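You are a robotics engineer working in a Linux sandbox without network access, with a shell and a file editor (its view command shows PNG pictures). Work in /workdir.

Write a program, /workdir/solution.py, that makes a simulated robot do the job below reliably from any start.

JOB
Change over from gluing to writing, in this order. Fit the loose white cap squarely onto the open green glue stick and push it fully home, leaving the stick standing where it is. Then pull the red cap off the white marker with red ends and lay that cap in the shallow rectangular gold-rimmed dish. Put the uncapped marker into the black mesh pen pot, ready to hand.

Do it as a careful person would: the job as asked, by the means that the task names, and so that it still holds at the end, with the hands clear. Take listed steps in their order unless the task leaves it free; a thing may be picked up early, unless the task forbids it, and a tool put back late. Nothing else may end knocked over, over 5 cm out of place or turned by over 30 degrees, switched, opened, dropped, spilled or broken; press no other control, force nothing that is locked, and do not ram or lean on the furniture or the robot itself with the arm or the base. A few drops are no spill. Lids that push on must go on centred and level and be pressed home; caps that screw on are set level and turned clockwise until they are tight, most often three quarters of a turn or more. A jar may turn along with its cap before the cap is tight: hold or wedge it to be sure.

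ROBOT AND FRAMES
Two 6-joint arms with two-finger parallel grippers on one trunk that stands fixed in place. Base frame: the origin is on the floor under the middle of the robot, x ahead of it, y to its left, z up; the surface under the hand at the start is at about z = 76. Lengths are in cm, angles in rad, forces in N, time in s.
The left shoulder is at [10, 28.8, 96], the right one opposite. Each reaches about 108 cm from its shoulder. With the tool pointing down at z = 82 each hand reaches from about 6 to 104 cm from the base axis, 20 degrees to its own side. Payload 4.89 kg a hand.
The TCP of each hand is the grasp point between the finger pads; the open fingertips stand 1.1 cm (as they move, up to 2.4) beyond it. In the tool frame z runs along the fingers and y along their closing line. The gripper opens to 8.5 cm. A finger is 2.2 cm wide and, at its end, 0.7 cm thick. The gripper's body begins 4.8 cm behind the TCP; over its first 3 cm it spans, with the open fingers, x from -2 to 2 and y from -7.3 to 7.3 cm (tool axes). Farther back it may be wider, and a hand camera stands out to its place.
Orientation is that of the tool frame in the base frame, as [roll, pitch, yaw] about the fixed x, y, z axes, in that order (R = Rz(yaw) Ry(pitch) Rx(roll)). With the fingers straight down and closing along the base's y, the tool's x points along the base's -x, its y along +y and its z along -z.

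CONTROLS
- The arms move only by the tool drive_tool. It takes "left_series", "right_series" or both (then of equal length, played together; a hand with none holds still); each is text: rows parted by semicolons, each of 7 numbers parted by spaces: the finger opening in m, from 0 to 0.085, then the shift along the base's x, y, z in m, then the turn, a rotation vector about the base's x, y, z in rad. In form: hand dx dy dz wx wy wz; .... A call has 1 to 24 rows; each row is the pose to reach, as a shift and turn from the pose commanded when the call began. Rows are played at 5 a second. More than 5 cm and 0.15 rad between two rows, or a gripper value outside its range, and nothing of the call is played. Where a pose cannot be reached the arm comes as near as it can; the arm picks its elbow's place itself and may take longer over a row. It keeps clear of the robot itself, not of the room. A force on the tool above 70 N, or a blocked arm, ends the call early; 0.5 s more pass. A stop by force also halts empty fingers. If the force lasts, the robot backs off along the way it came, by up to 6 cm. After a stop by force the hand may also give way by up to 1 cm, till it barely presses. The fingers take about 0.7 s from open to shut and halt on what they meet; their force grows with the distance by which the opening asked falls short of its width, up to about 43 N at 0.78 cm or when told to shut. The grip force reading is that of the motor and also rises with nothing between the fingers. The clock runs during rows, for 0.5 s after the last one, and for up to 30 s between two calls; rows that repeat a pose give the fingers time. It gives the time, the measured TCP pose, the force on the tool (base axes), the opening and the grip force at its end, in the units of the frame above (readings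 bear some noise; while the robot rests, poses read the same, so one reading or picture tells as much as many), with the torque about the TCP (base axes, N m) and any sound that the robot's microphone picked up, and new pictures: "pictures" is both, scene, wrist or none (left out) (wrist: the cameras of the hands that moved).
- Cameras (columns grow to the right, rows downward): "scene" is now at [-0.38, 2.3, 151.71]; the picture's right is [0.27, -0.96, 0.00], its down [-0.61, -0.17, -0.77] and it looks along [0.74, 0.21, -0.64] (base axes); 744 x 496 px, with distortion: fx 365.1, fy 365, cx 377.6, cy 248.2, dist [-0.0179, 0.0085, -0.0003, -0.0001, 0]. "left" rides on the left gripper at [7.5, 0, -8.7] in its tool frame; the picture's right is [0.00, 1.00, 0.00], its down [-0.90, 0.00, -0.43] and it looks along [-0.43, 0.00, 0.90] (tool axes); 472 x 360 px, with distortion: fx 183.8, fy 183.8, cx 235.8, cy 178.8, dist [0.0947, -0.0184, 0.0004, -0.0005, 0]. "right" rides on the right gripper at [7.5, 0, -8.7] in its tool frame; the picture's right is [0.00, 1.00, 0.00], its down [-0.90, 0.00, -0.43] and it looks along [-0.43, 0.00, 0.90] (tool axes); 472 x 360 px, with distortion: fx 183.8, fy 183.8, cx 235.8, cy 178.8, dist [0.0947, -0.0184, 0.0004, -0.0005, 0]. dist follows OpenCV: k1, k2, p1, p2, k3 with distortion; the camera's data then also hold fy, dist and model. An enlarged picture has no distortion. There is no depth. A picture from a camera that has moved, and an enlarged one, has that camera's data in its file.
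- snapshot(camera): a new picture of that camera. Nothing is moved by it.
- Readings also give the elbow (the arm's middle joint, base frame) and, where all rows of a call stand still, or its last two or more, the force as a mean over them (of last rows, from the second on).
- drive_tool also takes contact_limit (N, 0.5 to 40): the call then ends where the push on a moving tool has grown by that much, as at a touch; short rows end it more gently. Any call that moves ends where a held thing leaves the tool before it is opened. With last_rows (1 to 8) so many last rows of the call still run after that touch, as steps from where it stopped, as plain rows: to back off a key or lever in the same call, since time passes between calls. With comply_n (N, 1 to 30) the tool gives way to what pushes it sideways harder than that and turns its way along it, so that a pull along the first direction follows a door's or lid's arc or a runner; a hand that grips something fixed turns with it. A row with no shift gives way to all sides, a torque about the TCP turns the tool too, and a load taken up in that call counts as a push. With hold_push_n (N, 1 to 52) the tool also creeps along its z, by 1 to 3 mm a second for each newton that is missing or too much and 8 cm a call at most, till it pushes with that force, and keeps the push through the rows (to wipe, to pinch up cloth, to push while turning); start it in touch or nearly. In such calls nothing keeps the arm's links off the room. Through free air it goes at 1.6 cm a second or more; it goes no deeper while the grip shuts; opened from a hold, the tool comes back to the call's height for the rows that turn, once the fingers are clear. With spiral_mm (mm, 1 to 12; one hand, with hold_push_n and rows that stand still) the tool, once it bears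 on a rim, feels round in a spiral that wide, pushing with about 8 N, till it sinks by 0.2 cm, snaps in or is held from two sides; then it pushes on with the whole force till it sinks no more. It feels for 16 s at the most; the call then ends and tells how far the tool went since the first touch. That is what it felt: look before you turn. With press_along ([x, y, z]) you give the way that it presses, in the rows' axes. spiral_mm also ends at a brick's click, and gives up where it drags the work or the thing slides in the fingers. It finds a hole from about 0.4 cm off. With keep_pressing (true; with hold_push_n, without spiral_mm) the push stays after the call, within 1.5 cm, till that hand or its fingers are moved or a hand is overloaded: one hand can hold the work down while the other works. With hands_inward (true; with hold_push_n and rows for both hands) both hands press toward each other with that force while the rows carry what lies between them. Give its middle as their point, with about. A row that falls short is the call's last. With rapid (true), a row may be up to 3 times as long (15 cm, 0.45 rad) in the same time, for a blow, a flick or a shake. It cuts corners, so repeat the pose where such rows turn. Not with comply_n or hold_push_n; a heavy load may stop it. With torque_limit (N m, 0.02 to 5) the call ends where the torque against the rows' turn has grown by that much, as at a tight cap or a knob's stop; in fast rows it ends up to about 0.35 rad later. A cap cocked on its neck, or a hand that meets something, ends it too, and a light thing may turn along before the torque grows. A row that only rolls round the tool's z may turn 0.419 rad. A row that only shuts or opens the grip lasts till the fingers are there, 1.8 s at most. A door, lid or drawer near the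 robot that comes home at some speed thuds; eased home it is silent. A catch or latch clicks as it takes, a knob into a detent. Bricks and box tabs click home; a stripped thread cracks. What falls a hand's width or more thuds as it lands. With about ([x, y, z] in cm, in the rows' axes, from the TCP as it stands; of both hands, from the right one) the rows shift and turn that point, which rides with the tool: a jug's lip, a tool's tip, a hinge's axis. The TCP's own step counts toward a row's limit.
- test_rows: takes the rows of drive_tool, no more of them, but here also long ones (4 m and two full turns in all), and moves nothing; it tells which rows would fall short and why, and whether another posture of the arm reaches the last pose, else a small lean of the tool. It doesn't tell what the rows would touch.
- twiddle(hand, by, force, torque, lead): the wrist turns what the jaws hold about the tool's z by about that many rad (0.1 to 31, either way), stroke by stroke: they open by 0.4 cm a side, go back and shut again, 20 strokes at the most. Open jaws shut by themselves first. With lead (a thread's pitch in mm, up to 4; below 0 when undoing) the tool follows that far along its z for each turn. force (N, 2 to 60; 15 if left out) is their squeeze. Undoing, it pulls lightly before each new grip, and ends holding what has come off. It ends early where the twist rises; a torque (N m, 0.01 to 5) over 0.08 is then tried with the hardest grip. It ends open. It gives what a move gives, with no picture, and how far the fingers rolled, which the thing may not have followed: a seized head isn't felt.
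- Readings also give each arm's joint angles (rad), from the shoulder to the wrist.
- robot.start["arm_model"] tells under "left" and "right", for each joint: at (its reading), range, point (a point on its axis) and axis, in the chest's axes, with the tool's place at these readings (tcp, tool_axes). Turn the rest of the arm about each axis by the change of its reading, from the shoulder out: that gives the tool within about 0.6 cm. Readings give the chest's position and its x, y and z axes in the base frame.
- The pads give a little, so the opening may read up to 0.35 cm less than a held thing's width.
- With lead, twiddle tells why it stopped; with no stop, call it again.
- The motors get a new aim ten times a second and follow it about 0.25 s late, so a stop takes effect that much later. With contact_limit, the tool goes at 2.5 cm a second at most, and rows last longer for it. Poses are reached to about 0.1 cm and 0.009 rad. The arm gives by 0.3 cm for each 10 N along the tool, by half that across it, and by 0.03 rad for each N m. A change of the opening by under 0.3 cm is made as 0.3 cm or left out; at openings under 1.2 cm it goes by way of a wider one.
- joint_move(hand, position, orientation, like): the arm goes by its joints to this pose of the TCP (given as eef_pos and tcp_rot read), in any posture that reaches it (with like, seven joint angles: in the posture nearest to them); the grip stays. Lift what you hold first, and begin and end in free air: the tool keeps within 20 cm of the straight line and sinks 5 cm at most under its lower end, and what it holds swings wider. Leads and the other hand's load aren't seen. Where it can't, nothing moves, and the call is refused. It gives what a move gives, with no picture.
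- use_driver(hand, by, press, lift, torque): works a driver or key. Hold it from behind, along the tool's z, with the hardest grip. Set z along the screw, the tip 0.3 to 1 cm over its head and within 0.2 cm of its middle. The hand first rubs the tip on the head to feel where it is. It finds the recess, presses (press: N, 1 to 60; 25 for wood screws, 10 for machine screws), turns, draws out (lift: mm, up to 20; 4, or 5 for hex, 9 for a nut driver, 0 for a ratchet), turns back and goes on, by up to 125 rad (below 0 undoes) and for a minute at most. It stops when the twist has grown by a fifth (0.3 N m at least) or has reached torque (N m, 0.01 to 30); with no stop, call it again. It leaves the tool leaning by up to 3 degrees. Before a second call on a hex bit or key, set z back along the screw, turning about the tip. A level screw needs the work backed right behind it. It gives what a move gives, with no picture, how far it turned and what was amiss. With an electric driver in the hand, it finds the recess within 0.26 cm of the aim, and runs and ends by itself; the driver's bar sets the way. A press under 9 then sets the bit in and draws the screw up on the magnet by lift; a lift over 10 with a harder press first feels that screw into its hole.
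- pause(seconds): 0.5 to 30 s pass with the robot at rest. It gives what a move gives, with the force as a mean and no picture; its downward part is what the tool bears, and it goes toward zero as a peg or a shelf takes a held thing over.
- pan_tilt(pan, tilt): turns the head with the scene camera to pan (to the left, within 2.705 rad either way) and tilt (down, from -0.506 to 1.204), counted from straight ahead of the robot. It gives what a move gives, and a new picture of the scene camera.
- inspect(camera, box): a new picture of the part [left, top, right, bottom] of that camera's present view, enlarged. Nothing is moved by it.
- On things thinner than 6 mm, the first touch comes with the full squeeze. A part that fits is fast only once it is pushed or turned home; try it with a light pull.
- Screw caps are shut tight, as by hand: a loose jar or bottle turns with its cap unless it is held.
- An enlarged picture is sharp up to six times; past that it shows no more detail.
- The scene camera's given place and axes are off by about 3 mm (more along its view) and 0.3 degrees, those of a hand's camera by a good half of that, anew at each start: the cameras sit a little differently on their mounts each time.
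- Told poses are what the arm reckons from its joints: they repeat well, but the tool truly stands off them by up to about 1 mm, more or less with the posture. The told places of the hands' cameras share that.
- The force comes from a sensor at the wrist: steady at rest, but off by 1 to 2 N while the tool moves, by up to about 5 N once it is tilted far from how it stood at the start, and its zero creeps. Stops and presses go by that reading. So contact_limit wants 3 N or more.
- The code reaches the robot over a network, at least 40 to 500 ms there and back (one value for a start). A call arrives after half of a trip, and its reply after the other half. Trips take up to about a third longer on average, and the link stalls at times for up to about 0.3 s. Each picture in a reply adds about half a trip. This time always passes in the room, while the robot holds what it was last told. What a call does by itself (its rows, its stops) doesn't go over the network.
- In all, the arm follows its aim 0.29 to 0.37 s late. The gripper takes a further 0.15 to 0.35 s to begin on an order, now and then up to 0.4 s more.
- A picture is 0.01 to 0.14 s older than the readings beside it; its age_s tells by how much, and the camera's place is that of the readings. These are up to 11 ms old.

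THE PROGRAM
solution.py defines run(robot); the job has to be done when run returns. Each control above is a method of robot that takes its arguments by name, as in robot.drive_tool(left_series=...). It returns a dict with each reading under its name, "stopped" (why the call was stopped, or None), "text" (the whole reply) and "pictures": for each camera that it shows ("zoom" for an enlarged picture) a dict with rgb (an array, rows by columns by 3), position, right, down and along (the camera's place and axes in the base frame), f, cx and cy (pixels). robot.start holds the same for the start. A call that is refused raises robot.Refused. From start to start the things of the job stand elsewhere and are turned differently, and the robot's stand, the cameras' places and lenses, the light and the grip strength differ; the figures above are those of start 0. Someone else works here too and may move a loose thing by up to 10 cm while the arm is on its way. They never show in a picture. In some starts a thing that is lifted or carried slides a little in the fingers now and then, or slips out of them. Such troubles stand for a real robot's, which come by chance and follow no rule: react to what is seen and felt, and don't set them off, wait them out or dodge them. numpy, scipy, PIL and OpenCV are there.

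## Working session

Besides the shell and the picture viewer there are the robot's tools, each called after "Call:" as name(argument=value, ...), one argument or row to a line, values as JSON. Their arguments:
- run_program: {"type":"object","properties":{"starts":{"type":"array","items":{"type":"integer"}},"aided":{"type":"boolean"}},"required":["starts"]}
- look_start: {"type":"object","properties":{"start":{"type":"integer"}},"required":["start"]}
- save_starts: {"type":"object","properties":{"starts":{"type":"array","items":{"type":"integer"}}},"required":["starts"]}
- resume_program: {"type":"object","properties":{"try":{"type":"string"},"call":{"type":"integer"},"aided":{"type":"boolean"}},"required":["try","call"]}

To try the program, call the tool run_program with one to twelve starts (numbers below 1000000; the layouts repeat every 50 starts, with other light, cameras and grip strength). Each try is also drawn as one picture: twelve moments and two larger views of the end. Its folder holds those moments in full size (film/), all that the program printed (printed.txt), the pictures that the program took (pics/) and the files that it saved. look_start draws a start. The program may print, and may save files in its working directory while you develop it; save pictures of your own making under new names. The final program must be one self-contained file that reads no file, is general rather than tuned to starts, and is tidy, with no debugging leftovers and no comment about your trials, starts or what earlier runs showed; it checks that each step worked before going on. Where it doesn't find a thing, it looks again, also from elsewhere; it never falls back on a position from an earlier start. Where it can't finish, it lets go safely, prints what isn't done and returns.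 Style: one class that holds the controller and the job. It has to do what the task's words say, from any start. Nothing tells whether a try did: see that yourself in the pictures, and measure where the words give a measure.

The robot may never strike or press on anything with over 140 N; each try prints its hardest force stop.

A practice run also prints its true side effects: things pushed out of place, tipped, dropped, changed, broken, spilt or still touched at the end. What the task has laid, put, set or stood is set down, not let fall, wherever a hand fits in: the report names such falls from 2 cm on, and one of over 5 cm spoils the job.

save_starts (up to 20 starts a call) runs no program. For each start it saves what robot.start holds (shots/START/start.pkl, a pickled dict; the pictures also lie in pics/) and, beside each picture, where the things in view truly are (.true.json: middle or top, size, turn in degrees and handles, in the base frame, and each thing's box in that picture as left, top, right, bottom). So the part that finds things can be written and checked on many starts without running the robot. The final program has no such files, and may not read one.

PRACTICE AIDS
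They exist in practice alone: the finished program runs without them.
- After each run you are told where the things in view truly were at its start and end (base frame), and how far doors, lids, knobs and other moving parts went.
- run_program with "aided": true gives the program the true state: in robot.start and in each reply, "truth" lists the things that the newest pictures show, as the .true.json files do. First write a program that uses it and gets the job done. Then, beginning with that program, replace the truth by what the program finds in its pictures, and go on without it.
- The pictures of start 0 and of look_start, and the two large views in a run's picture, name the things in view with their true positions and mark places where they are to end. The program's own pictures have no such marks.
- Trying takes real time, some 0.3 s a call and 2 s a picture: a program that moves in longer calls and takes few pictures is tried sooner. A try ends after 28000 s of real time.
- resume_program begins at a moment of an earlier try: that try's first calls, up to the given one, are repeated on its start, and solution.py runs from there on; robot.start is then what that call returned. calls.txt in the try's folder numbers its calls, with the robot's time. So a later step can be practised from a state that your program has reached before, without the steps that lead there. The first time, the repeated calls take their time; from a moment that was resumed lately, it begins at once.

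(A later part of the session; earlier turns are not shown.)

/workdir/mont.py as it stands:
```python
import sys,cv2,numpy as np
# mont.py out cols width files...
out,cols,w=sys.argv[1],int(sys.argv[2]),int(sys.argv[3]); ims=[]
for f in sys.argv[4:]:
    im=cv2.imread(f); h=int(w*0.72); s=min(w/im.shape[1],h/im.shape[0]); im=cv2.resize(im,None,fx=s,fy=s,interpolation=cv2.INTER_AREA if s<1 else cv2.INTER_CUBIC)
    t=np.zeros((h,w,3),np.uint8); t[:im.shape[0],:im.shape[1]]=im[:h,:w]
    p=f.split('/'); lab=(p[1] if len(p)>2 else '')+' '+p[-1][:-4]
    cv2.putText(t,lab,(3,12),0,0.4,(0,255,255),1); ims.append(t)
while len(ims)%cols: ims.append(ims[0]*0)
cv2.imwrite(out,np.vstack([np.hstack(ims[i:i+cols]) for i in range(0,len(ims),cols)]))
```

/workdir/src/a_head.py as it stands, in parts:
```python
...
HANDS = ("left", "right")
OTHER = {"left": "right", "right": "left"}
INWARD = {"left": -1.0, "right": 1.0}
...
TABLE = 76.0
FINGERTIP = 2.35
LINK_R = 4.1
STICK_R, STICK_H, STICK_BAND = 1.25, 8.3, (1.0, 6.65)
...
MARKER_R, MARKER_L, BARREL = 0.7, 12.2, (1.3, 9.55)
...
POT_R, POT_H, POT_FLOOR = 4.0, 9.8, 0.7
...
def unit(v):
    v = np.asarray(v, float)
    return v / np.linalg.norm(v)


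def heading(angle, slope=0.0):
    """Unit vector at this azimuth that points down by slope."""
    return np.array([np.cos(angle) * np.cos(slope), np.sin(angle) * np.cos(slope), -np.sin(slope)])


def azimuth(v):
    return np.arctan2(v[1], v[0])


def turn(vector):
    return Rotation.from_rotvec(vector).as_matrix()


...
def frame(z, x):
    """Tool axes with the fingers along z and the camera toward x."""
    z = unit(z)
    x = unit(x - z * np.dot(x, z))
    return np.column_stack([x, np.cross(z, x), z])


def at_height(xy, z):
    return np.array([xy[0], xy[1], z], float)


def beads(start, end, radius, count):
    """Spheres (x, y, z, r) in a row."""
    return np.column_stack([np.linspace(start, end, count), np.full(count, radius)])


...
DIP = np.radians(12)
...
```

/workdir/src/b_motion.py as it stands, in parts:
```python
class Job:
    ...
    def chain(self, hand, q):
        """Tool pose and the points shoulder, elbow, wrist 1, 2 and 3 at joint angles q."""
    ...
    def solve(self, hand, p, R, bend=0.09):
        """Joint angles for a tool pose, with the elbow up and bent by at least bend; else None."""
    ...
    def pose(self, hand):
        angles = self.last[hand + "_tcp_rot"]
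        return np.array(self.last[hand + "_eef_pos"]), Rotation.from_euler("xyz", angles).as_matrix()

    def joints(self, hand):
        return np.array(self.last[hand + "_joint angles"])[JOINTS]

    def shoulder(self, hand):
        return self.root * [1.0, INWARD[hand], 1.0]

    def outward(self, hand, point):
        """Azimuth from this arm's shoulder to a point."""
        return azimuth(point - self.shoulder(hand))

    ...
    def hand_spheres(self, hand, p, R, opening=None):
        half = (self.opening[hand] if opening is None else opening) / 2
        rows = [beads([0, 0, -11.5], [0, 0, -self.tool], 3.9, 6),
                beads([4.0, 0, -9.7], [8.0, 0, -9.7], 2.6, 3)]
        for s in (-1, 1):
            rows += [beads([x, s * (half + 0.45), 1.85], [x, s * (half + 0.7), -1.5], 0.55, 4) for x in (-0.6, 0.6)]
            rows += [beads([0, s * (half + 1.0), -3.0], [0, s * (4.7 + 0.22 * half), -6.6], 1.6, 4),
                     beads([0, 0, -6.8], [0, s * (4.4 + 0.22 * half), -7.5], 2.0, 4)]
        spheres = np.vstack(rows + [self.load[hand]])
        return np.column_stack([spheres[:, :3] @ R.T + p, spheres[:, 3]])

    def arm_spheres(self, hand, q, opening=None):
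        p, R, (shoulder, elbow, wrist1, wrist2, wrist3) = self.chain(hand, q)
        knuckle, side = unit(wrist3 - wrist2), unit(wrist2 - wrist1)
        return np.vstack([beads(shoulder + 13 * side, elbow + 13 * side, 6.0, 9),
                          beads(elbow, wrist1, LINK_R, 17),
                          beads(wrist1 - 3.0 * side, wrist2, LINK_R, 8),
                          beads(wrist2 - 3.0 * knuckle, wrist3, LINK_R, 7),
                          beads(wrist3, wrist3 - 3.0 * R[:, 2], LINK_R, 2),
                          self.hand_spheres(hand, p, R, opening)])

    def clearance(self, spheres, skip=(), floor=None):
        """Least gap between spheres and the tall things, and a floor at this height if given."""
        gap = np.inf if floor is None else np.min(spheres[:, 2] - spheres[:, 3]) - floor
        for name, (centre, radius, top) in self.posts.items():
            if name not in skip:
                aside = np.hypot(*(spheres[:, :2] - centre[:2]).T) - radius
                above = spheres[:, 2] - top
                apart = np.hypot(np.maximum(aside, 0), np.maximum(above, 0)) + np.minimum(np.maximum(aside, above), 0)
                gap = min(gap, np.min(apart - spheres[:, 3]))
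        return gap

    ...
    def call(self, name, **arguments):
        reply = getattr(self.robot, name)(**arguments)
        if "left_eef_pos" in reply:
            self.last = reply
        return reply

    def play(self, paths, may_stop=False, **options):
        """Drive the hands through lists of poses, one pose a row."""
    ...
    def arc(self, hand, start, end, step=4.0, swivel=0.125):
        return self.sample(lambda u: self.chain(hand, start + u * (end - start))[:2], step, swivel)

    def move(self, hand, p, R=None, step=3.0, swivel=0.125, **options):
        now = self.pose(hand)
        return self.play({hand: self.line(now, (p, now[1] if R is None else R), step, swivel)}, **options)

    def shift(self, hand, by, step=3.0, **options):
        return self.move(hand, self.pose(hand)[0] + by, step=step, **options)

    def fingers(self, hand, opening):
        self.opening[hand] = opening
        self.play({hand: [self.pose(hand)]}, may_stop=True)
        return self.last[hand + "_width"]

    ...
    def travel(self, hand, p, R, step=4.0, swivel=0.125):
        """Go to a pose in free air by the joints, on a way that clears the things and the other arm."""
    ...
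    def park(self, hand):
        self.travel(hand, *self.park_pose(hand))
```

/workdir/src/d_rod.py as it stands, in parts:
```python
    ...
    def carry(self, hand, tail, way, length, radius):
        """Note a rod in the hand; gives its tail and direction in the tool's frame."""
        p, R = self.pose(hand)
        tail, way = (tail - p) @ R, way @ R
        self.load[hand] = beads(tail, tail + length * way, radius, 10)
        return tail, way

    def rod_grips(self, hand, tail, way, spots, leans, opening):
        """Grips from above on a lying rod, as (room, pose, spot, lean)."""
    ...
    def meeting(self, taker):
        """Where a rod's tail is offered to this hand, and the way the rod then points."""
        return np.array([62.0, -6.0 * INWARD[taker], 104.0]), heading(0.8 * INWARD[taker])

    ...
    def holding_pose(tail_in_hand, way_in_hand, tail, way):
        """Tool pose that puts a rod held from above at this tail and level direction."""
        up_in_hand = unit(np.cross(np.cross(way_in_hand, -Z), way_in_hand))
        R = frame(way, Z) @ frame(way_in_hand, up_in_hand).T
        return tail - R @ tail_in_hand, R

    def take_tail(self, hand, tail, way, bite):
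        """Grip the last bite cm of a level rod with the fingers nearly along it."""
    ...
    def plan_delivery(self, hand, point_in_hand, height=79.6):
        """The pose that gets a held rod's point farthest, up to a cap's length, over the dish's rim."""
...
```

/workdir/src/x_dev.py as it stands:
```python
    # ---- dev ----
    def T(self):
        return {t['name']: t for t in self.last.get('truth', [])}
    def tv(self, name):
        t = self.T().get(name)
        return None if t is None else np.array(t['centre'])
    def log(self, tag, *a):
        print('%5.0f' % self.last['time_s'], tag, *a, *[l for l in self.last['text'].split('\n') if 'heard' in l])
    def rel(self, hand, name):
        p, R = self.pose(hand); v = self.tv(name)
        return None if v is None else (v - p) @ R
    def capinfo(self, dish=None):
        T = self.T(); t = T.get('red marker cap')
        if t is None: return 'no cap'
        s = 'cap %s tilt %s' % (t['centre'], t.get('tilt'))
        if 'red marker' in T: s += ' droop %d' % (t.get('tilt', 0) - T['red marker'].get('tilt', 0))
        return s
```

View /workdir/v/m.png

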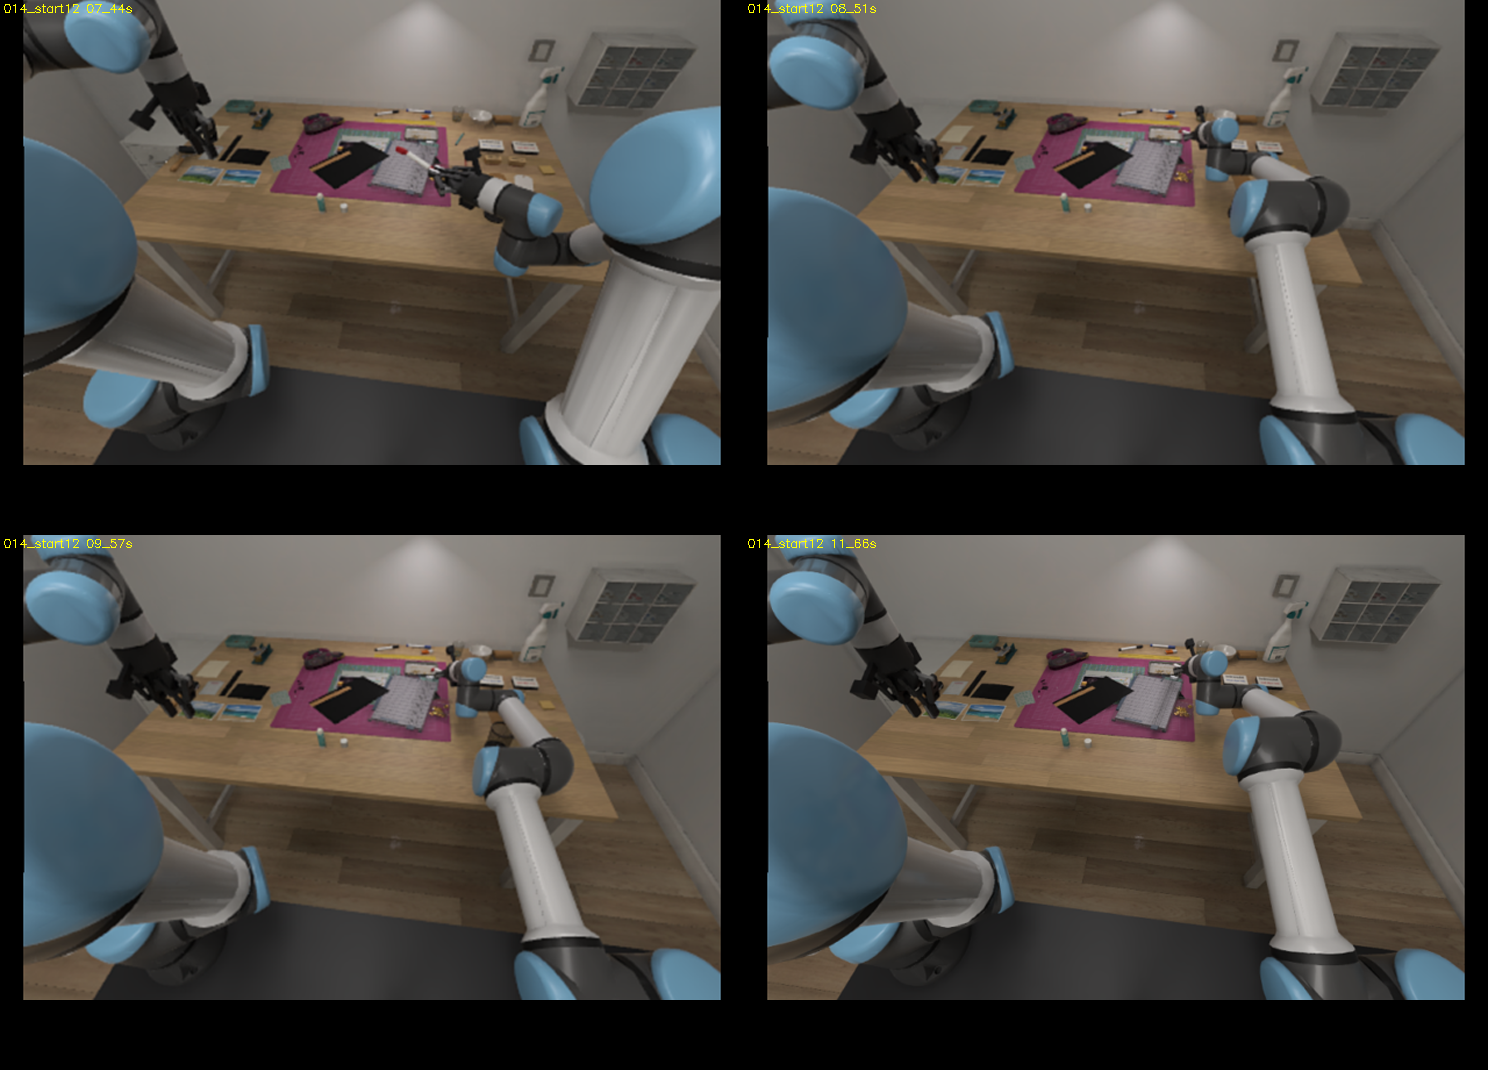

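```bash
cd /workdir; cat > src/e7.py <<'E'
    def goq(self, hand, q, step=2.0):
        p, R, _ = self.chain(hand, q)
        return self.play({hand: self.arc(hand, self.joints(hand), q, step)}, may_stop=True)
    def qfor(self, swing, bend, z1, pitch=np.radians(33), roll=2.9):
        reach = np.sqrt(self.upper**2 + self.fore**2 + 2*self.upper*self.fore*np.cos(bend))
        lift = np.arccos((z1-96)/reach) - np.arctan2(self.fore*np.sin(bend), self.upper+self.fore*np.cos(bend))
        return np.array([swing, lift, bend, np.pi/2 - pitch + lift + bend, 1.5, roll])
    def run(self):
        np.set_printoptions(precision=2, suppress=True, linewidth=150)
        pot = self.tv('pen pot')
        self.posts = {'stick': (self.tv('glue stick'), 1.35, 85.4), 'pot': (pot, POT_R, TABLE + POT_H)}
        h = 'right'
        self.park('left')
        sw = self.outward(h, pot) - 0.01
        self.travel(h, *self.chain(h, self.qfor(sw, 0.6, 100))[:2])
        for bend in (0.3, 0.2, 0.14, 0.09, 0.05):
            q = self.qfor(sw, bend, 98); r = self.goq(h, q)
            print('free', bend, self.pose(h)[0] - self.chain(h, q)[0], self.joints(h) - q, r['stopped'])
        for name, s, bend in (('fore', sw, 0.2), ('fore', sw, 0.5), ('fore', sw, 0.8), ('w1', sw, 1.0), ('w2', sw - 0.17, 0.95)):
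            self.goq(h, self.qfor(self.joints(h)[0], self.joints(h)[2], 98)); self.goq(h, self.qfor(s, bend, 98))
            z = 98
            while self.clearance(self.arm_spheres(h, self.qfor(s, bend, z))) > 2.6: z -= 0.1
            for k in range(16):
                q = self.qfor(s, bend, z - 0.3*k); r = self.goq(h, q)
                e = self.pose(h)[0] - self.chain(h, q)[0]
                if np.linalg.norm(e) > 0.15 or r['stopped'] or k == 0:
                    print(name, bend, 'z1 %.2f' % (z - 0.3*k), 'model gap cmd %.2f now %.2f' % (self.clearance(self.arm_spheres(h, q)), self.clearance(self.arm_spheres(h, self.joints(h)))), e, self.joints(h) - q, r['stopped'])
                    if k: break
            self.goq(h, self.qfor(s, bend, 98)); self.call('snapshot', camera='scene')
            print('  k', k, 'pot', self.tv('pen pot'))
            if self.tv('pen pot') is not None: self.posts['pot'] = (self.tv('pen pot'), POT_R, TABLE + POT_H)

def run(robot):
    Job(robot).run()
E
cat src/a_head.py src/b_motion.py src/d_rod.py src/x_dev.py src/e7.py > solution.py
```

```text
(no output)
```

Call:
run_program(
  starts=[12],
  aided=true,
)

```text
start 12: the program ran to its end; ended at 92 s after 61 calls; force stops 0; side effects: none; picture: runs/015_start12/film.png
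truly, at the start (base frame, cm): glue stick middle [70.7, 29.7, 80.1], turned -164.0 degrees; red marker middle [70.1, 4.1, 76.8], turned 0.0 degrees; gold-rimmed dish middle [125.8, -4.3, 77.1], turned -90.0 degrees; pen pot middle [76.3, -32.1, 80.9], turned 16.0 degrees; glue stick cap middle [72.0, 22.0, 77.3], turned -90.0 degrees
truly, at the end (base frame, cm): glue stick middle [70.7, 29.7, 80.1], turned -164.0 degrees; red marker middle [70.1, 4.1, 76.8], turned 0.0 degrees; gold-rimmed dish middle [125.8, -4.3, 77.1], turned -90.0 degrees; pen pot middle [76.7, -31.8, 80.9], turned 16.0 degrees; hello stamp middle [108.0, -35.0, 77.5], turned -86.0 degrees; pencil middle [108.0, -24.0, 76.4], turned -2.0 degrees; brown chipboard tag middle [96.0, -36.0, 76.1], turned -83.0 degrees; memories stamp middle [108.0, -45.0, 77.5], turned -95.0 degrees; blue ink pad lid middle [119.9, -36.0, 77.6], turned to -0.0 degrees (shut 0.0, open 150.0); blue ink pad middle [120.0, -36.0, 76.7], turned -90.0 degrees; white chipboard tag middle [96.0, -46.0, 76.1], turned -99.0 degrees; clear charm box middle [96.5, -12.8, 77.6], turned -102.0 degrees; gold button middle [97.0, -10.7, 76.8], turned -5.0 degrees; ball-tipped scoring stylus middle [126.0, -22.9, 76.4], turned 158.0 degrees; black offcut middle [105.6, -8.1, 76.6], its own corners [[100.7, -5.3, 76.4], [104.5, -13.6, 76.3], [110.5, -10.9, 76.5], [106.7, -2.5, 76.5]], 100% lying open; camper card middle [114.6, -8.3, 76.6], its own corners [[109.8, -4.2, 76.5], [109.3, -11.8, 76.7], [119.5, -12.4, 76.5], [120.0, -4.9, 76.4]], 100% lying open
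truly, parts that move: trimmer rail turns from 0 (shut) to 100 (open) degrees: -0 at the start, -0 to -0 on the way, -0 at the end; width stop slides from 0 (shut) to 90 (open) mm: 0 at the start, 0 to 0 on the way, 0 at the end; swing-out ruler turns from 0 (shut) to 90 (open) degrees: 0 at the start, 0 to 0 on the way, 0 at the end; blue ink pad lid turns from 0 (shut) to 150 (open) degrees: -0 at the start, -0 to -0 on the way, -0 at the end
free 0.3 [-0.02 -0.   -0.01] [ 0.   -0.    0.01  0.    0.   -0.  ] None
free 0.2 [ 0.05  0.01 -0.03] [ 0.    0.01 -0.01 -0.01  0.   -0.  ] None
free 0.14 [-0.06  0.   -0.  ] [ 0.   -0.01  0.02  0.01  0.    0.01] None
free 0.09 [ 0.02  0.01 -0.03] [ 0.    0.01 -0.01 -0.01  0.    0.  ] None
free 0.05 [-0.03 -0.01  0.07] [-0.   -0.01  0.03  0.01 -0.   -0.01] None
fore 0.2 z1 91.50 model gap cmd 2.51 now 2.48 [0.01 0.06 0.04] [ 0.  0. -0.  0.  0. -0.] None
fore 0.2 z1 90.30 model gap cmd 1.40 now 1.57 [-0.02  0.09  0.15] [ 0.   -0.   -0.01 -0.01  0.    0.01] None
  k 4 pot [ 76.3 -32.1  80.9]
fore 0.5 z1 91.50 model gap cmd 2.59 now 2.66 [ 0.06  0.03 -0.  ] [-0.    0.   -0.   -0.01 -0.01  0.  ] None
fore 0.5 z1 90.30 model gap cmd 1.45 now 1.57 [0.05 0.01 0.36] [ 0.   -0.   -0.    0.01  0.01  0.  ] None
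  k 4 pot [ 76.3 -31.9  80.9]
fore 0.8 z1 92.40 model gap cmd 2.50 now 2.55 [ 0.07 -0.01  0.05] [-0.    0.   -0.   -0.01 -0.   -0.  ] None
fore 0.8 z1 91.80 model gap cmd 1.90 now 1.92 [0.02 0.01 0.32] [-0.   -0.    0.    0.01 -0.   -0.  ] None
  k 2 pot [ 76.3 -31.8  80.9]
w1 1.0 z1 92.40 model gap cmd 2.50 now 2.51 [ 0.06 -0.07  0.02] [-0. -0.  0.  0. -0. -0.] None
w1 1.0 z1 91.50 model gap cmd 1.60 now 1.72 [0.01 0.06 0.25] [-0.   -0.    0.    0.   -0.01  0.  ] None
  k 3 pot [ 76.5 -31.9  80.9]
w2 0.95 z1 95.00 model gap cmd 2.58 now 2.51 [-0.05  0.01 -0.04] [ 0.   -0.    0.01  0.01 -0.   -0.  ] None
w2 0.95 z1 90.50 model gap cmd -1.92 now -1.69 [ 0.05 -0.01  0.37] [ 0. -0. -0.  0. -0. -0.] None
  k 15 pot [ 76.7 -31.8  80.9]
```

```bash
cd /workdir; python3 mont.py v/m.png 2 640 runs/014_start12/pics/{032_right,038_zoom,042_right,043_zoom}.png; pip list 2>/dev/null | head -30
```

```text
(no output)
```

View /workdir/v/m.png

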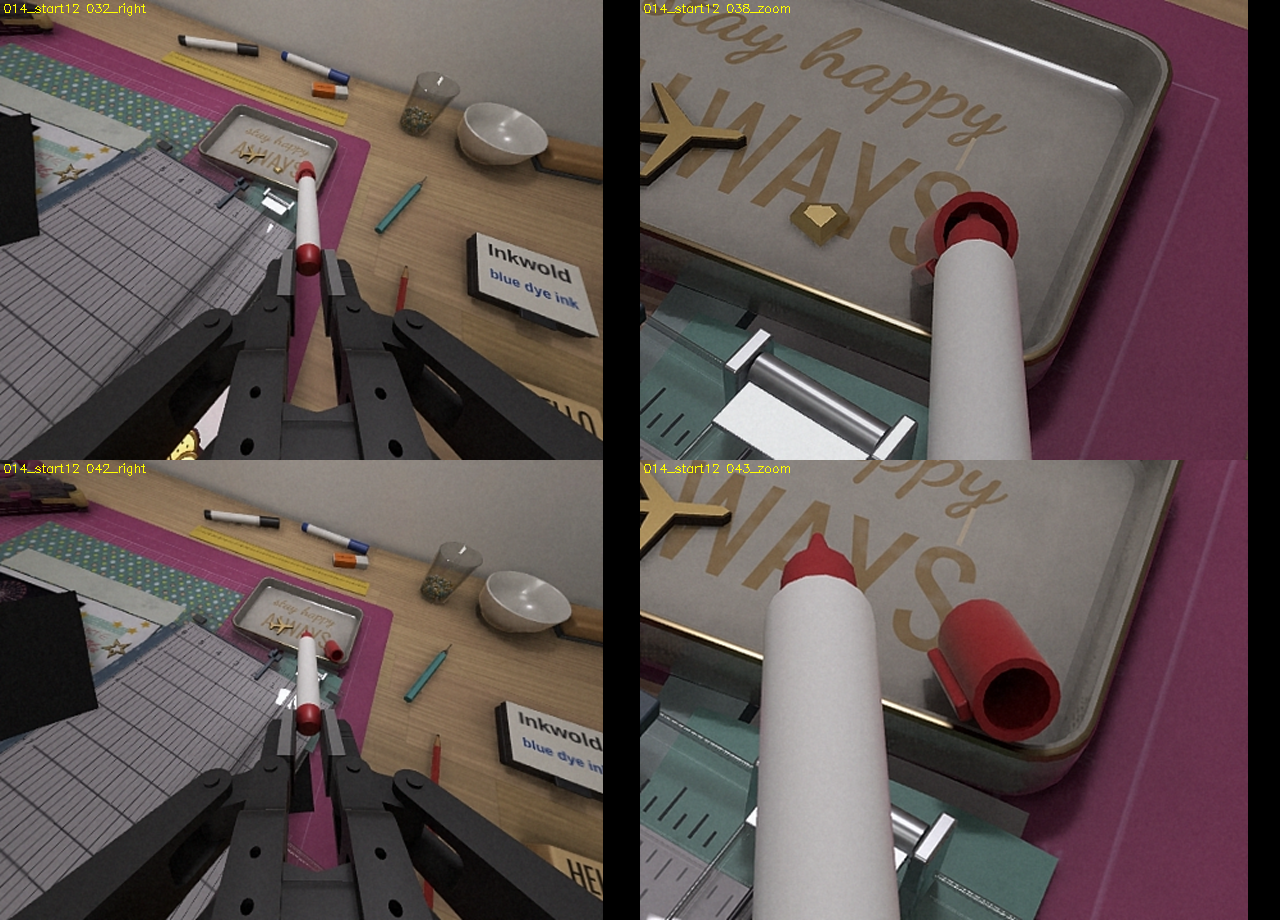

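```bash
cd /workdir; python3 - <<'E'
import re
s=open('src/b_motion.py').read()
old=s[s.index("        knuckle, side = unit(wrist3 - wrist2)"):s.index("    def clearance")]
new='''        side = unit(wrist2 - wrist1)
        return np.vstack([beads(shoulder + 13 * side, elbow + 13 * side, 7.0, 9),
                          beads(elbow, wrist1, FOREARM_R, 21),
                          beads(wrist1, wrist2, WRIST_R, 6),
                          beads(wrist2, wrist3, WRIST_R, 5),
                          self.hand_spheres(hand, p, R, opening)])

'''
s=s.replace(old,new).replace("[0, 0, -self.tool], 3.9, 6)","[0, 0, -self.tool], 4.2, 6)")
open('src/b_motion.py','w').write(s)
s=open('src/a_head.py').read().replace("LINK_R = 4.1","FOREARM_R, WRIST_R = 6.0, 5.0")
open('src/a_head.py','w').write(s)
E
cat > tru.py <<'E'
import json,pickle,numpy as np
def truth(s):
    T={}
    for c in ['scene','left','right']:
        for t in json.load(open(f'shots/{s}/pics/000_{c}.true.json'))['things']: T[t['name']]=t
    return T
def start(s): return pickle.load(open(f'shots/{s}/start.pkl','rb'))
E
cat > t5.py <<'E'
import pickle,numpy as np
from tru import *
exec(open('src/a_head.py').read()+open('src/b_motion.py').read()+open('src/d_rod.py').read())
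np.set_printoptions(precision=1,suppress=True)
for s in range(40):
    class R: start=start(s)
    j=Job(R); T=truth(s); c=lambda n: np.array(T[n]['centre'])
    if c('gold-rimmed dish')[0]<122: continue
    e1=heading(np.radians(T['gold-rimmed dish']['yaw']+90)); e1*=np.sign(e1[0]); j.dish=(c('gold-rimmed dish'),(e1,np.cross(Z,e1)))
    pin = np.array([0.3, 0, FINGERTIP]) + (MARKER_L - 0.75) * np.array([np.sin(DIP), 0, np.cos(DIP)])
    out=[]
    for posts in ({'stick': (c('glue stick'), 1.35, 85.4), 'pot': (c('pen pot'), POT_R, TABLE + POT_H)},{}):
        j.posts=posts
        for h in HANDS:
            p=j.plan_delivery(h,pin,79.4); out.append('%s %s'%(h[0], '%.2f (%d)'%(p['depth'],np.degrees(np.arcsin(-p['z'][2]))) if p else ' -  '))
    print(s,c('gold-rimmed dish')[:2],T['gold-rimmed dish']['yaw'],'stick',c('glue stick')[:2],'pot',c('pen pot')[:2],out)
E
python3 t5.py
```

```text
1 [125.8   0.7] -90.0 stick [58.6 26.3] pot [ 71.3 -43.6] ['l 1.35 (27)', 'r 0.90 (29)', 'l 1.35 (27)', 'r 0.90 (29)']
6 [125.8  -4.3] -90.0 stick [74.8 -9.4] pot [ 60.3 -16.4] ['l  -  ', 'r 2.40 (26)', 'l  -  ', 'r 2.40 (26)']
8 [125.5  -5.4] -90.0 stick [61.7 17.7] pot [ 76.7 -25.5] ['l  -  ', 'r 2.40 (33)', 'l  -  ', 'r 3.00 (26)']
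10 [125.8   0.7] -90.0 stick [60.8 14.4] pot [ 84.3 -32.5] ['l 1.35 (27)', 'r  -  ', 'l 1.35 (27)', 'r 0.90 (27)']
11 [130.4  -4.9] -88.0 stick [74.7 22.6] pot [ 82.4 -26.3] ['l  -  ', 'r  -  ', 'l  -  ', 'r  -  ']
12 [125.8  -4.3] -90.0 stick [70.7 29.7] pot [ 76.3 -32.1] ['l  -  ', 'r 1.20 (36)', 'l  -  ', 'r 2.40 (26)']
13 [125.8  -4.3] -90.0 stick [70.1 33.1] pot [ 72.2 -34.6] ['l  -  ', 'r 1.50 (35)', 'l  -  ', 'r 2.40 (26)']
14 [125.8   5.7] -90.0 stick [59.5  7.9] pot [ 76.7 -13.2] ['l 2.70 (27)', 'r  -  ', 'l 2.70 (27)', 'r  -  ']
17 [125.8   0.7] -90.0 stick [63.6  3. ] pot [67.8 -5.5] ['l 1.35 (27)', 'r 0.90 (27)', 'l 1.35 (27)', 'r 0.90 (27)']
19 [125.8   0.7] -90.0 stick [59.9 12.8] pot [ 75.6 -39.8] ['l 1.35 (27)', 'r 0.75 (27)', 'l 1.35 (27)', 'r 0.90 (27)']
20 [125.8  -4.3] -90.0 stick [62.1 -8.4] pot [ 80.8 -41. ] ['l  -  ', 'r 2.10 (30)', 'l  -  ', 'r 2.40 (26)']
21 [125.8   5.7] -90.0 stick [55.3 12.6] pot [ 73.7 -43.1] ['l 2.70 (27)', 'r  -  ', 'l 2.70 (27)', 'r  -  ']
22 [125.8   0.7] -90.0 stick [61.6 29.6] pot [ 64.3 -12.7] ['l 1.20 (29)', 'r 0.90 (27)', 'l 1.35 (27)', 'r 0.90 (27)']
26 [130.2   1.9] 91.0 stick [66.   9.7] pot [ 58.8 -25.2] ['l  -  ', 'r  -  ', 'l  -  ', 'r  -  ']
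28 [125.8  -4.3] -90.0 stick [62.5  2.4] pot [ 77.9 -33.4] ['l  -  ', 'r 1.05 (36)', 'l  -  ', 'r 2.40 (26)']
30 [125.8   0.7] -90.0 stick [76.   4.8] pot [ 82.6 -21.2] ['l 1.35 (27)', 'r  -  ', 'l 1.35 (27)', 'r 0.90 (27)']
33 [125.8  -4.3] -90.0 stick [61.   5.9] pot [ 69.3 -32.1] ['l  -  ', 'r 1.50 (35)', 'l  -  ', 'r 2.40 (26)']
34 [125.8   0.7] -90.0 stick [56.   2.7] pot [ 56.8 -30.8] ['l 1.35 (27)', 'r 0.60 (30)', 'l 1.35 (27)', 'r 0.90 (27)']
37 [125.8  -4.3] -90.0 stick [65.3 20.5] pot [ 66.7 -14.4] ['l  -  ', 'r 2.40 (26)', 'l  -  ', 'r 2.40 (26)']
39 [125.8   0.7] -90.0 stick [76.2  1.5] pot [ 64.7 -12.8] ['l 1.35 (27)', 'r 1.05 (26)', 'l 1.35 (27)', 'r 1.05 (26)']
```

```bash
cd /workdir; python3 - <<'E'
import pickle,numpy as np
d=pickle.load(open('shots/0/start.pkl','rb'))
m=d['arm_model']['right']
open('src/z_resume.py','w').write('''
ARM = %r
def run(robot):
    robot.start.setdefault('arm_model', {'right': ARM})
    robot.start.setdefault('chest position', [0, 0, 96])
    Job(robot).run()
''' % {k:np.round(np.array(v),4).tolist() for k,v in m.items()})
E
cat > src/e8.py <<'E'
    def nib_pose(self, hand, bearing, radius, height, pitch, roll):
        z = heading(bearing + self.skew * roll * INWARD[hand], pitch)
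        R = turn(-INWARD[hand] * roll * z) @ frame(z, Z)
        return at_height(self.shoulder(hand) + radius * heading(bearing), height) - R @ self.pin, R
    def longest(self, hand, bearing, height, pitch, roll, limit=130):
        low, high = 105.0, limit
        if self.solve(hand, *self.nib_pose(hand, bearing, high, height, pitch, roll), 0.06) is not None: return high
        for _ in range(10):
            mid = (low + high) / 2
            if self.solve(hand, *self.nib_pose(hand, bearing, mid, height, pitch, roll), 0.06) is None: high = mid
            else: low = mid
        return low
    def key(self, hand, bearing, height, pitch, roll, limit=130):
        r = self.longest(hand, bearing, height, pitch, roll, limit)
        return self.solve(hand, *self.nib_pose(hand, bearing, r, height, pitch, roll), 0.05)
    def keys(self, hand, qs, step=0.5):
        path = []
        for a, b in zip([self.joints(hand)] + qs, qs): path += self.arc(hand, a, b, step)
        self.play({hand: path})
    def nib(self, hand):
        p, R = self.pose(hand); return p + R @ self.pin
    def setup(self):
        np.set_printoptions(precision=2, suppress=True, linewidth=150)
        dish, stick, pot, B = CFG
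        self.posts = {'stick': (np.array(stick), 1.35, 85.4), 'pot': (np.array(pot), POT_R, TABLE + POT_H)}
        self.bite = 0.6; self.skew = 0.06
        self.pin = np.array([0.3, 0, FINGERTIP]) + (MARKER_L - self.bite) * np.array([np.sin(DIP), 0, np.cos(DIP)])
        self.front = dish[0] - 5.6; self.wall = dish[1] - INWARD[B] * 7.9
        return B, OTHER[B]
    def bearing(self, B, aside):
        e = np.array([self.front, self.wall + INWARD[B] * aside, 0]) - self.shoulder(B)
        return azimuth(e), np.hypot(*e[:2])
    def first(self):
        B, A = self.setup()
        way = unit([0, 1, 0.012]); tail = self.tv('red marker') - 6.1 * way
        self.park(B)
        room, (p, R), spot, lean = max(self.rod_grips(A, tail, way, np.arange(4.5, 12.1, 0.5), np.radians([0, -20, 20]), 3.4),
                                       key=lambda g: min(g[0], 2) - 0.05 * abs(g[2] - 6.5) - abs(g[3]))
        self.opening[A] = 3.4
        self.travel(A, p + 9 * Z, R); self.log('hover', self.tv('red marker'))
        self.move(A, p, R, step=2); self.log('w', self.fingers(A, 0), self.last[A + '_grasp_force'], self.rel(A, 'red marker'))
        th, wh = self.carry(A, tail, way, 13.25, 0.85)
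        self.shift(A, 9 * Z)
        tail, way = self.meeting(B)
        self.travel(A, *self.holding_pose(th, wh, tail, way))
        self.load[A] = self.load[A][:0]
        self.log('tail', self.take_tail(B, tail, way, self.bite), self.rel(B, 'red marker'))
        th, wh = self.carry(B, tail, way, 14.3, 0.9)
        self.fingers(A, 3.4)
        self.move(A, tail + 11.5 * way + 1.5 * Z, frame(-Z, self.pose(A)[1][:, 0]), step=2)
        self.log('cap', self.fingers(A, 0), self.rel(B, 'red marker'), self.capinfo())
        d0 = (self.pose(A)[0] - self.pose(B)[0]) @ way
        self.shift(A, 0.9 * way, step=0.3); self.log('pop', (self.pose(A)[0] - self.pose(B)[0]) @ way - d0)
        for i in range(3):
            err = 1.04 - ((self.pose(A)[0] - self.pose(B)[0]) @ way - d0)
            if abs(err) < 0.025: break
            self.shift(A, err * way)
        self.log('gap', i, (self.pose(A)[0] - self.pose(B)[0]) @ way - d0)
        self.fingers(A, 3.6); self.shift(A, 5 * Z); self.park(A)
        b, r = self.bearing(B, 2.0)
        self.travel(B, *self.nib_pose(B, b, r - 1, 83.5, np.radians(28), 0.15), step=3, swivel=0.1)
        self.call('snapshot', camera=B)
        self.log('near', self.rel(B, 'red marker'), self.capinfo(), 'model', self.pin - 6.1 * np.array([np.sin(DIP), 0, np.cos(DIP)]))
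    def st(self, B, tag):
        t = self.T().get('red marker cap'); n = self.nib(B)
        f = lambda v: '(%.1f %.1f %.1f)' % (v[0] - self.front, (v[1] - self.wall) * INWARD[B], v[2])
        print(tag, 'nib', f(n), 'cap', t and (f(t['centre']), t['tilt'], t['yaw']), *[l for l in self.last['text'].split('\n') if 'heard' in l])
    def run(self):
        if self.last['time_s'] < 1: self.first()
        B, A = self.setup(); self.opening[B] = 0
        self.second(B)

    def zoomat(self, cam, P, half):
        pic = self.call('snapshot', camera=cam)['pictures'][cam]
        d = P - pic['position']; z = d @ pic['along']
        u, v = d @ pic['right'] / z * pic['f'] + pic['cx'], d @ pic['down'] / z * pic['f'] + pic['cy']
        a = half * pic['f'] / z; b = a * 0.76
        return self.call('inspect', camera=cam, box=[int(u - a), int(v - b), int(u + a), int(v + b)])
E
cat > src/e8b.py <<'E'
    def second(self, B):
        pitch = np.radians(27); H = 79.6
        b, r = self.bearing(B, 2.0)
        lim = self.longest(B, b, H, pitch, 0.85)
        print('depth', lim - r, [self.longest(B, b, H, pitch, ro) - r for ro in (0.15, 0.5)])
        q0, q1 = (self.key(B, b, H, pitch, ro, lim) for ro in (0.15, 0.85))
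        self.keys(B, [q0], 1.0); self.st(B, 'there')
        for i in range(8):
            self.keys(B, [q1, q0], 4); self.st(B, 'roll')
            if self.tv('red marker cap')[2] < 78.55 and self.T()['red marker cap']['tilt'] > 125: break
        for aside, h in ((2.7, 79.5), (3.4, 79.2), (4.1, 78.9), (4.8, 78.6), (5.5, 78.6), (6.5, 78.6)):
            self.keys(B, [self.key(B, self.bearing(B, aside)[0], h, pitch, 0.15)]); self.st(B, 'sweep')
        self.keys(B, [self.key(B, self.bearing(B, 7)[0], 83, pitch, 0.15, r - 1)], 1); self.st(B, 'end')
        self.zoomat(B, np.array([self.front + 2, self.wall + 4 * INWARD[B], 77.5]), 6)
CFG = ((125.8, 0.7), (63.6, 3.0), (67.8, -5.5), 'left')
E
cat > mk.sh <<'E'
#!/bin/bash
cd /workdir; cat src/a_head.py src/b_motion.py src/d_rod.py src/x_dev.py "$@" src/z_resume.py > solution.py; python3 -m py_compile solution.py
E
chmod +x mk.sh; ./mk.sh src/e8.py src/e8b.py
```

```text
Traceback (most recent call last):
numpy._core._exceptions._UFuncOutputCastingError: Cannot cast ufunc 'multiply' output from dtype('float64') to dtype('bool') with casting rule 'same_kind'

During handling of the above exception, another exception occurred:

Traceback (most recent call last):
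  File "<stdin>", line 10, in <module>
numpy._core._exceptions._UFuncOutputCastingError: Cannot cast ufunc 'multiply' output from dtype('float64') to dtype('bool') with casting rule 'same_kind'
```

Call:
run_program(
  starts=[17],
  aided=true,
)

```text
start 17: the program crashed; ended at 0 s after 0 calls; force stops 0; side effects: none; picture: runs/016_start17/film.png
truly, at the start (base frame, cm): glue stick middle [63.6, 3.0, 80.1], turned -95.0 degrees; red marker middle [70.1, 9.1, 76.8], turned 0.0 degrees; gold-rimmed dish middle [125.8, 0.7, 77.1], turned -90.0 degrees; pen pot middle [67.8, -5.5, 80.9], turned -70.0 degrees; glue stick cap middle [72.0, 27.0, 77.3], turned -90.0 degrees; red marker cap middle [70.2, 14.4, 76.8], turned 0.0 degrees
truly, at the end (base frame, cm): glue stick middle [63.6, 3.0, 80.1], turned -95.0 degrees; red marker middle [70.1, 9.1, 76.8], turned 0.0 degrees; gold-rimmed dish middle [125.8, 0.7, 77.1], turned -90.0 degrees; pen pot middle [67.8, -5.5, 80.9], turned -70.0 degrees; glue stick cap middle [72.0, 27.0, 77.3], turned -90.0 degrees; red marker cap middle [70.2, 14.4, 76.8], turned 0.0 degrees
Traceback (most recent call last):
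KeyError: 'run'
```

```bash
cd /workdir; python3 - <<'E'
import pickle,numpy as np
d=pickle.load(open('shots/0/start.pkl','rb'))
m=d['arm_model']['right']
print({k:type(v) for k,v in m.items()})
open('src/z_resume.py','w').write('''
ARM = %r
def run(robot):
    robot.start.setdefault('arm_model', {'right': ARM})
    robot.start.setdefault('chest position', [0, 0, 96])
    Job(robot).run()
''' % {k:np.round(np.array(m[k],float),4).tolist() for k in ('point','axis','range','tcp','tool_axes')})
E
./mk.sh src/e8.py src/e8b.py && tail -5 solution.py | cut -c1-100
```

```text
{'at': <class 'list'>, 'range': <class 'list'>, 'point': <class 'list'>, 'axis': <class 'list'>, 'slides': <class 'list'>, 'tcp': <class 'list'>, 'tool_axes': <class 'list'>}
ARM = {'point': [[6.0, -42.0, 0.0], [-0.84, -30.01, 0.0], [-0.84, -30.01, 0.0], [11.02, -38.33, 42.0
def run(robot):
    robot.start.setdefault('arm_model', {'right': ARM})
    robot.start.setdefault('chest position', [0, 0, 96])
    Job(robot).run()
```

Call:
run_program(
  starts=[17],
  aided=true,
)

```text
start 17: the program ran to its end; ended at 76 s after 34 calls; force stops 0; side effects: red marker is still touched; picture: runs/017_start17/film.png
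truly, at the start (base frame, cm): glue stick middle [63.6, 3.0, 80.1], turned -95.0 degrees; red marker middle [70.1, 9.1, 76.8], turned 0.0 degrees; gold-rimmed dish middle [125.8, 0.7, 77.1], turned -90.0 degrees; pen pot middle [67.8, -5.5, 80.9], turned -70.0 degrees; glue stick cap middle [72.0, 27.0, 77.3], turned -90.0 degrees; red marker cap middle [70.2, 14.4, 76.8], turned 0.0 degrees
truly, at the end (base frame, cm): glue stick middle [63.6, 3.0, 80.1], turned -95.0 degrees; red marker middle [112.4, 4.6, 84.5], turned -150.0 degrees; gold-rimmed dish middle [125.8, 0.7, 77.1], turned -90.0 degrees; pen pot middle [67.8, -5.5, 80.9], turned -70.0 degrees; paper trimmer middle [101.8, 6.3, 77.4], turned -102.0 degrees; trimmer rail middle [99.3, 0.8, 77.8], turned to -0.0 degrees (shut 0.0, open 100.0); swing-out ruler middle [105.0, 16.4, 77.2], turned to 0.0 degrees (shut 0.0, open 90.0); black offcut middle [105.6, -3.1, 76.6], its own corners [[100.7, -0.3, 76.4], [104.5, -8.6, 76.3], [110.5, -5.9, 76.5], [106.7, 2.4, 76.5]], 100% lying open; width stop middle [117.3, 1.4, 78.0], slid to 0.0 (shut 0.0, open 9.0); open glitter star middle [112.5, 18.1, 76.5], turned -50.0 degrees; camper card middle [114.6, -3.3, 76.6], its own corners [[109.8, 0.8, 76.5], [109.3, -6.8, 76.7], [119.5, -7.4, 76.5], [120.0, 0.1, 76.4]], 100% lying open; card with little trees middle [115.4, -2.8, 76.5], its own corners [[110.3, 1.1, 76.4], [110.2, -6.5, 76.6], [120.4, -6.7, 76.3], [120.5, 0.9, 76.3]], 100% lying open; gold button middle [97.0, -5.7, 76.8], turned -5.0 degrees; pink craft mat middle [107.0, 23.1, 76.1], turned -90.0 degrees; gold button middle [96.2, -6.5, 77.1], turned 80.0 degrees; red marker cap middle [122.1, 2.5, 78.4], turned 108.0 degrees
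truly, parts that move: trimmer rail turns from 0 (shut) to 100 (open) degrees: -0 at the start, -0 to -0 on the way, -0 at the end; swing-out ruler turns from 0 (shut) to 90 (open) degrees: 0 at the start, 0 to 0 on the way, 0 at the end; width stop slides from 0 (shut) to 90 (open) mm: 0 at the start, 0 to 0 on the way, 0 at the end
    6 hover [70.1  9.1 76.8]
   10 w 1.4 27.8 [-0.44  0.01  1.68]
   31 tail 1.4 [1.32 0.04 7.78]
   36 cap 1.83 [1.32 0.1  7.79] cap [70.0, -2.2, 103.8] tilt 91 droop 0
   38 pop 0.8566437101346196 heard: pop
   39 gap 1 1.0394394050890803
   53 near [ 1.27 -0.01  7.74] cap [119.3, 7.0, 82.7] tilt 119 droop 12 model [1.44 0.   7.73]
depth 1.5524180881776886 [np.float64(2.0162852756776886), np.float64(1.8698009006776886)]
there nib (1.5 2.5 79.6) cap ('(1.6 2.4 78.8)', 120, -161.0)
roll nib (1.5 2.5 79.6) cap ('(1.6 2.5 78.7)', 122, -163.0)
roll nib (1.5 2.4 79.7) cap ('(1.8 2.6 78.4)', 130, 165.0)
sweep nib (1.7 3.2 79.6) cap ('(2.1 3.2 78.4)', 126, 161.0)
sweep nib (1.5 3.9 79.2) cap ('(1.8 3.6 78.3)', 120, 153.0)
sweep nib (1.2 4.5 78.8) cap ('(2.0 3.9 78.3)', 114, 135.0)
sweep nib (1.0 5.2 78.7) cap ('(2.0 4.6 78.6)', 102, 113.0)
sweep nib (0.7 5.8 78.5) cap ('(2.1 5.3 78.7)', 100, 103.0)
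sweep nib (0.5 6.5 78.5) cap ('(1.8 6.1 78.8)', 98, 103.0)
end nib (-2.3 6.2 83.0) cap ('(1.9 6.1 78.4)', 111, 108.0)
```

```bash
cd /workdir; ls runs/017_start17/pics; cat runs/017_start17/calls.txt | tail -16 | head -6; python3 mont.py v/m.png 2 600 runs/017_start17/pics/*zoom.png runs/017_start17/pics/0[2]*_left.png
```

```text
000_left.json
000_left.png
000_right.json
000_right.png
000_scene.json
000_scene.png
030_left.json
030_left.png
044_left.json
044_left.png
045_zoom.json
045_zoom.png
19 46.5 s drive_tool
20 48.1 s drive_tool
21 52.7 s drive_tool
22 52.8 s snapshot
23 55.1 s drive_tool
24 59.1 s drive_tool[ WARN:0@0.025] global loadsave.cpp:275 findDecoder imread_('runs/017_start17/pics/0[2]*_left.png'): can't open/read file: check file path/integrity
Traceback (most recent call last):
  File "/workdir/mont.py", line 5, in <module>
    im=cv2.imread(f); h=int(w*0.72); s=min(w/im.shape[1],h/im.shape[0]); im=cv2.resize(im,None,fx=s,fy=s,interpolation=cv2.INTER_AREA if s<1 else cv2.INTER_CUBIC)
                                             ^^^^^^^^
AttributeError: 'NoneType' object has no attribute 'shape'
```

View /workdir/v/m.png

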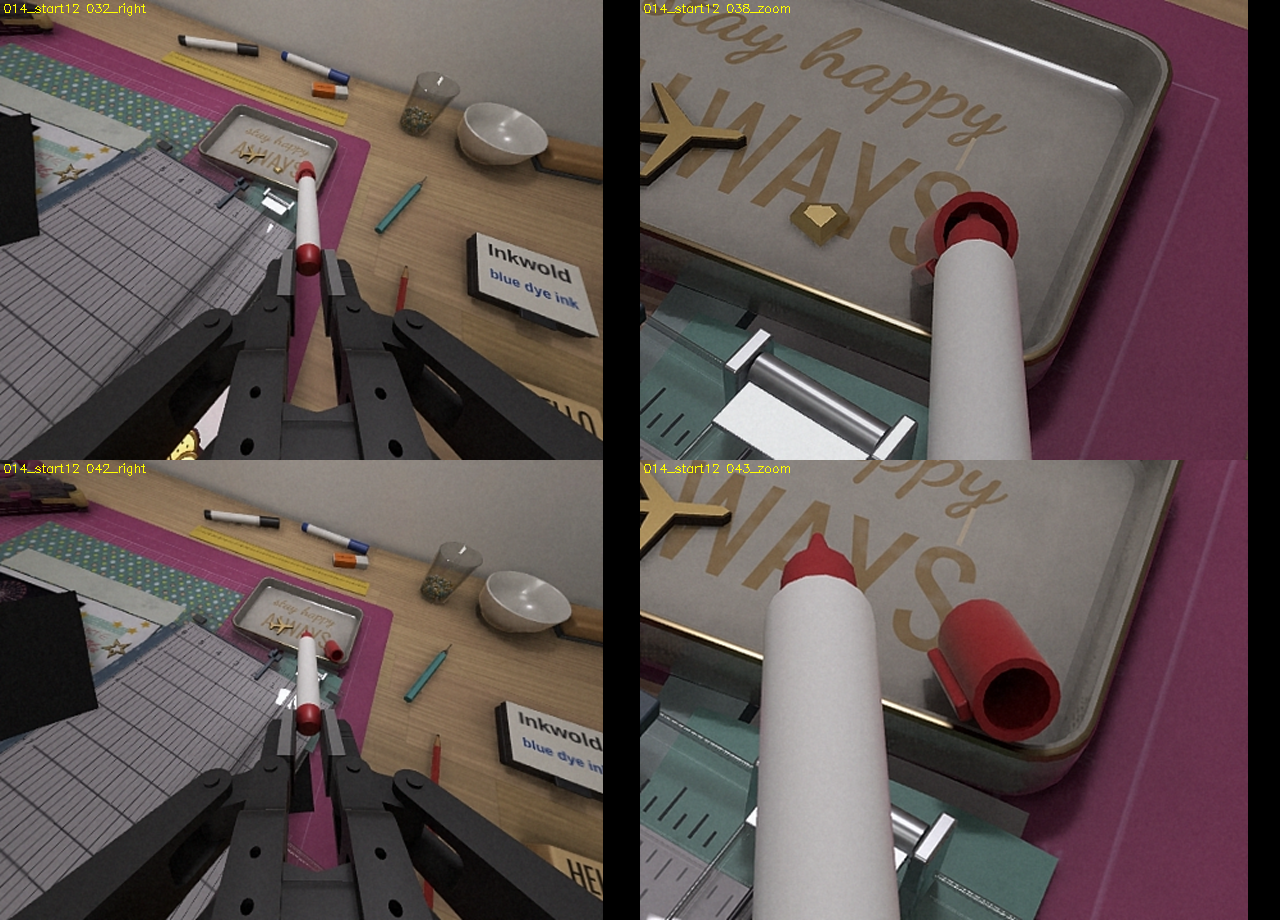

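```bash
cd /workdir; python3 mont.py v/m.png 2 560 runs/017_start17/pics/045_zoom.png runs/017_start17/pics/030_left.png
```

```text
(no output)
```

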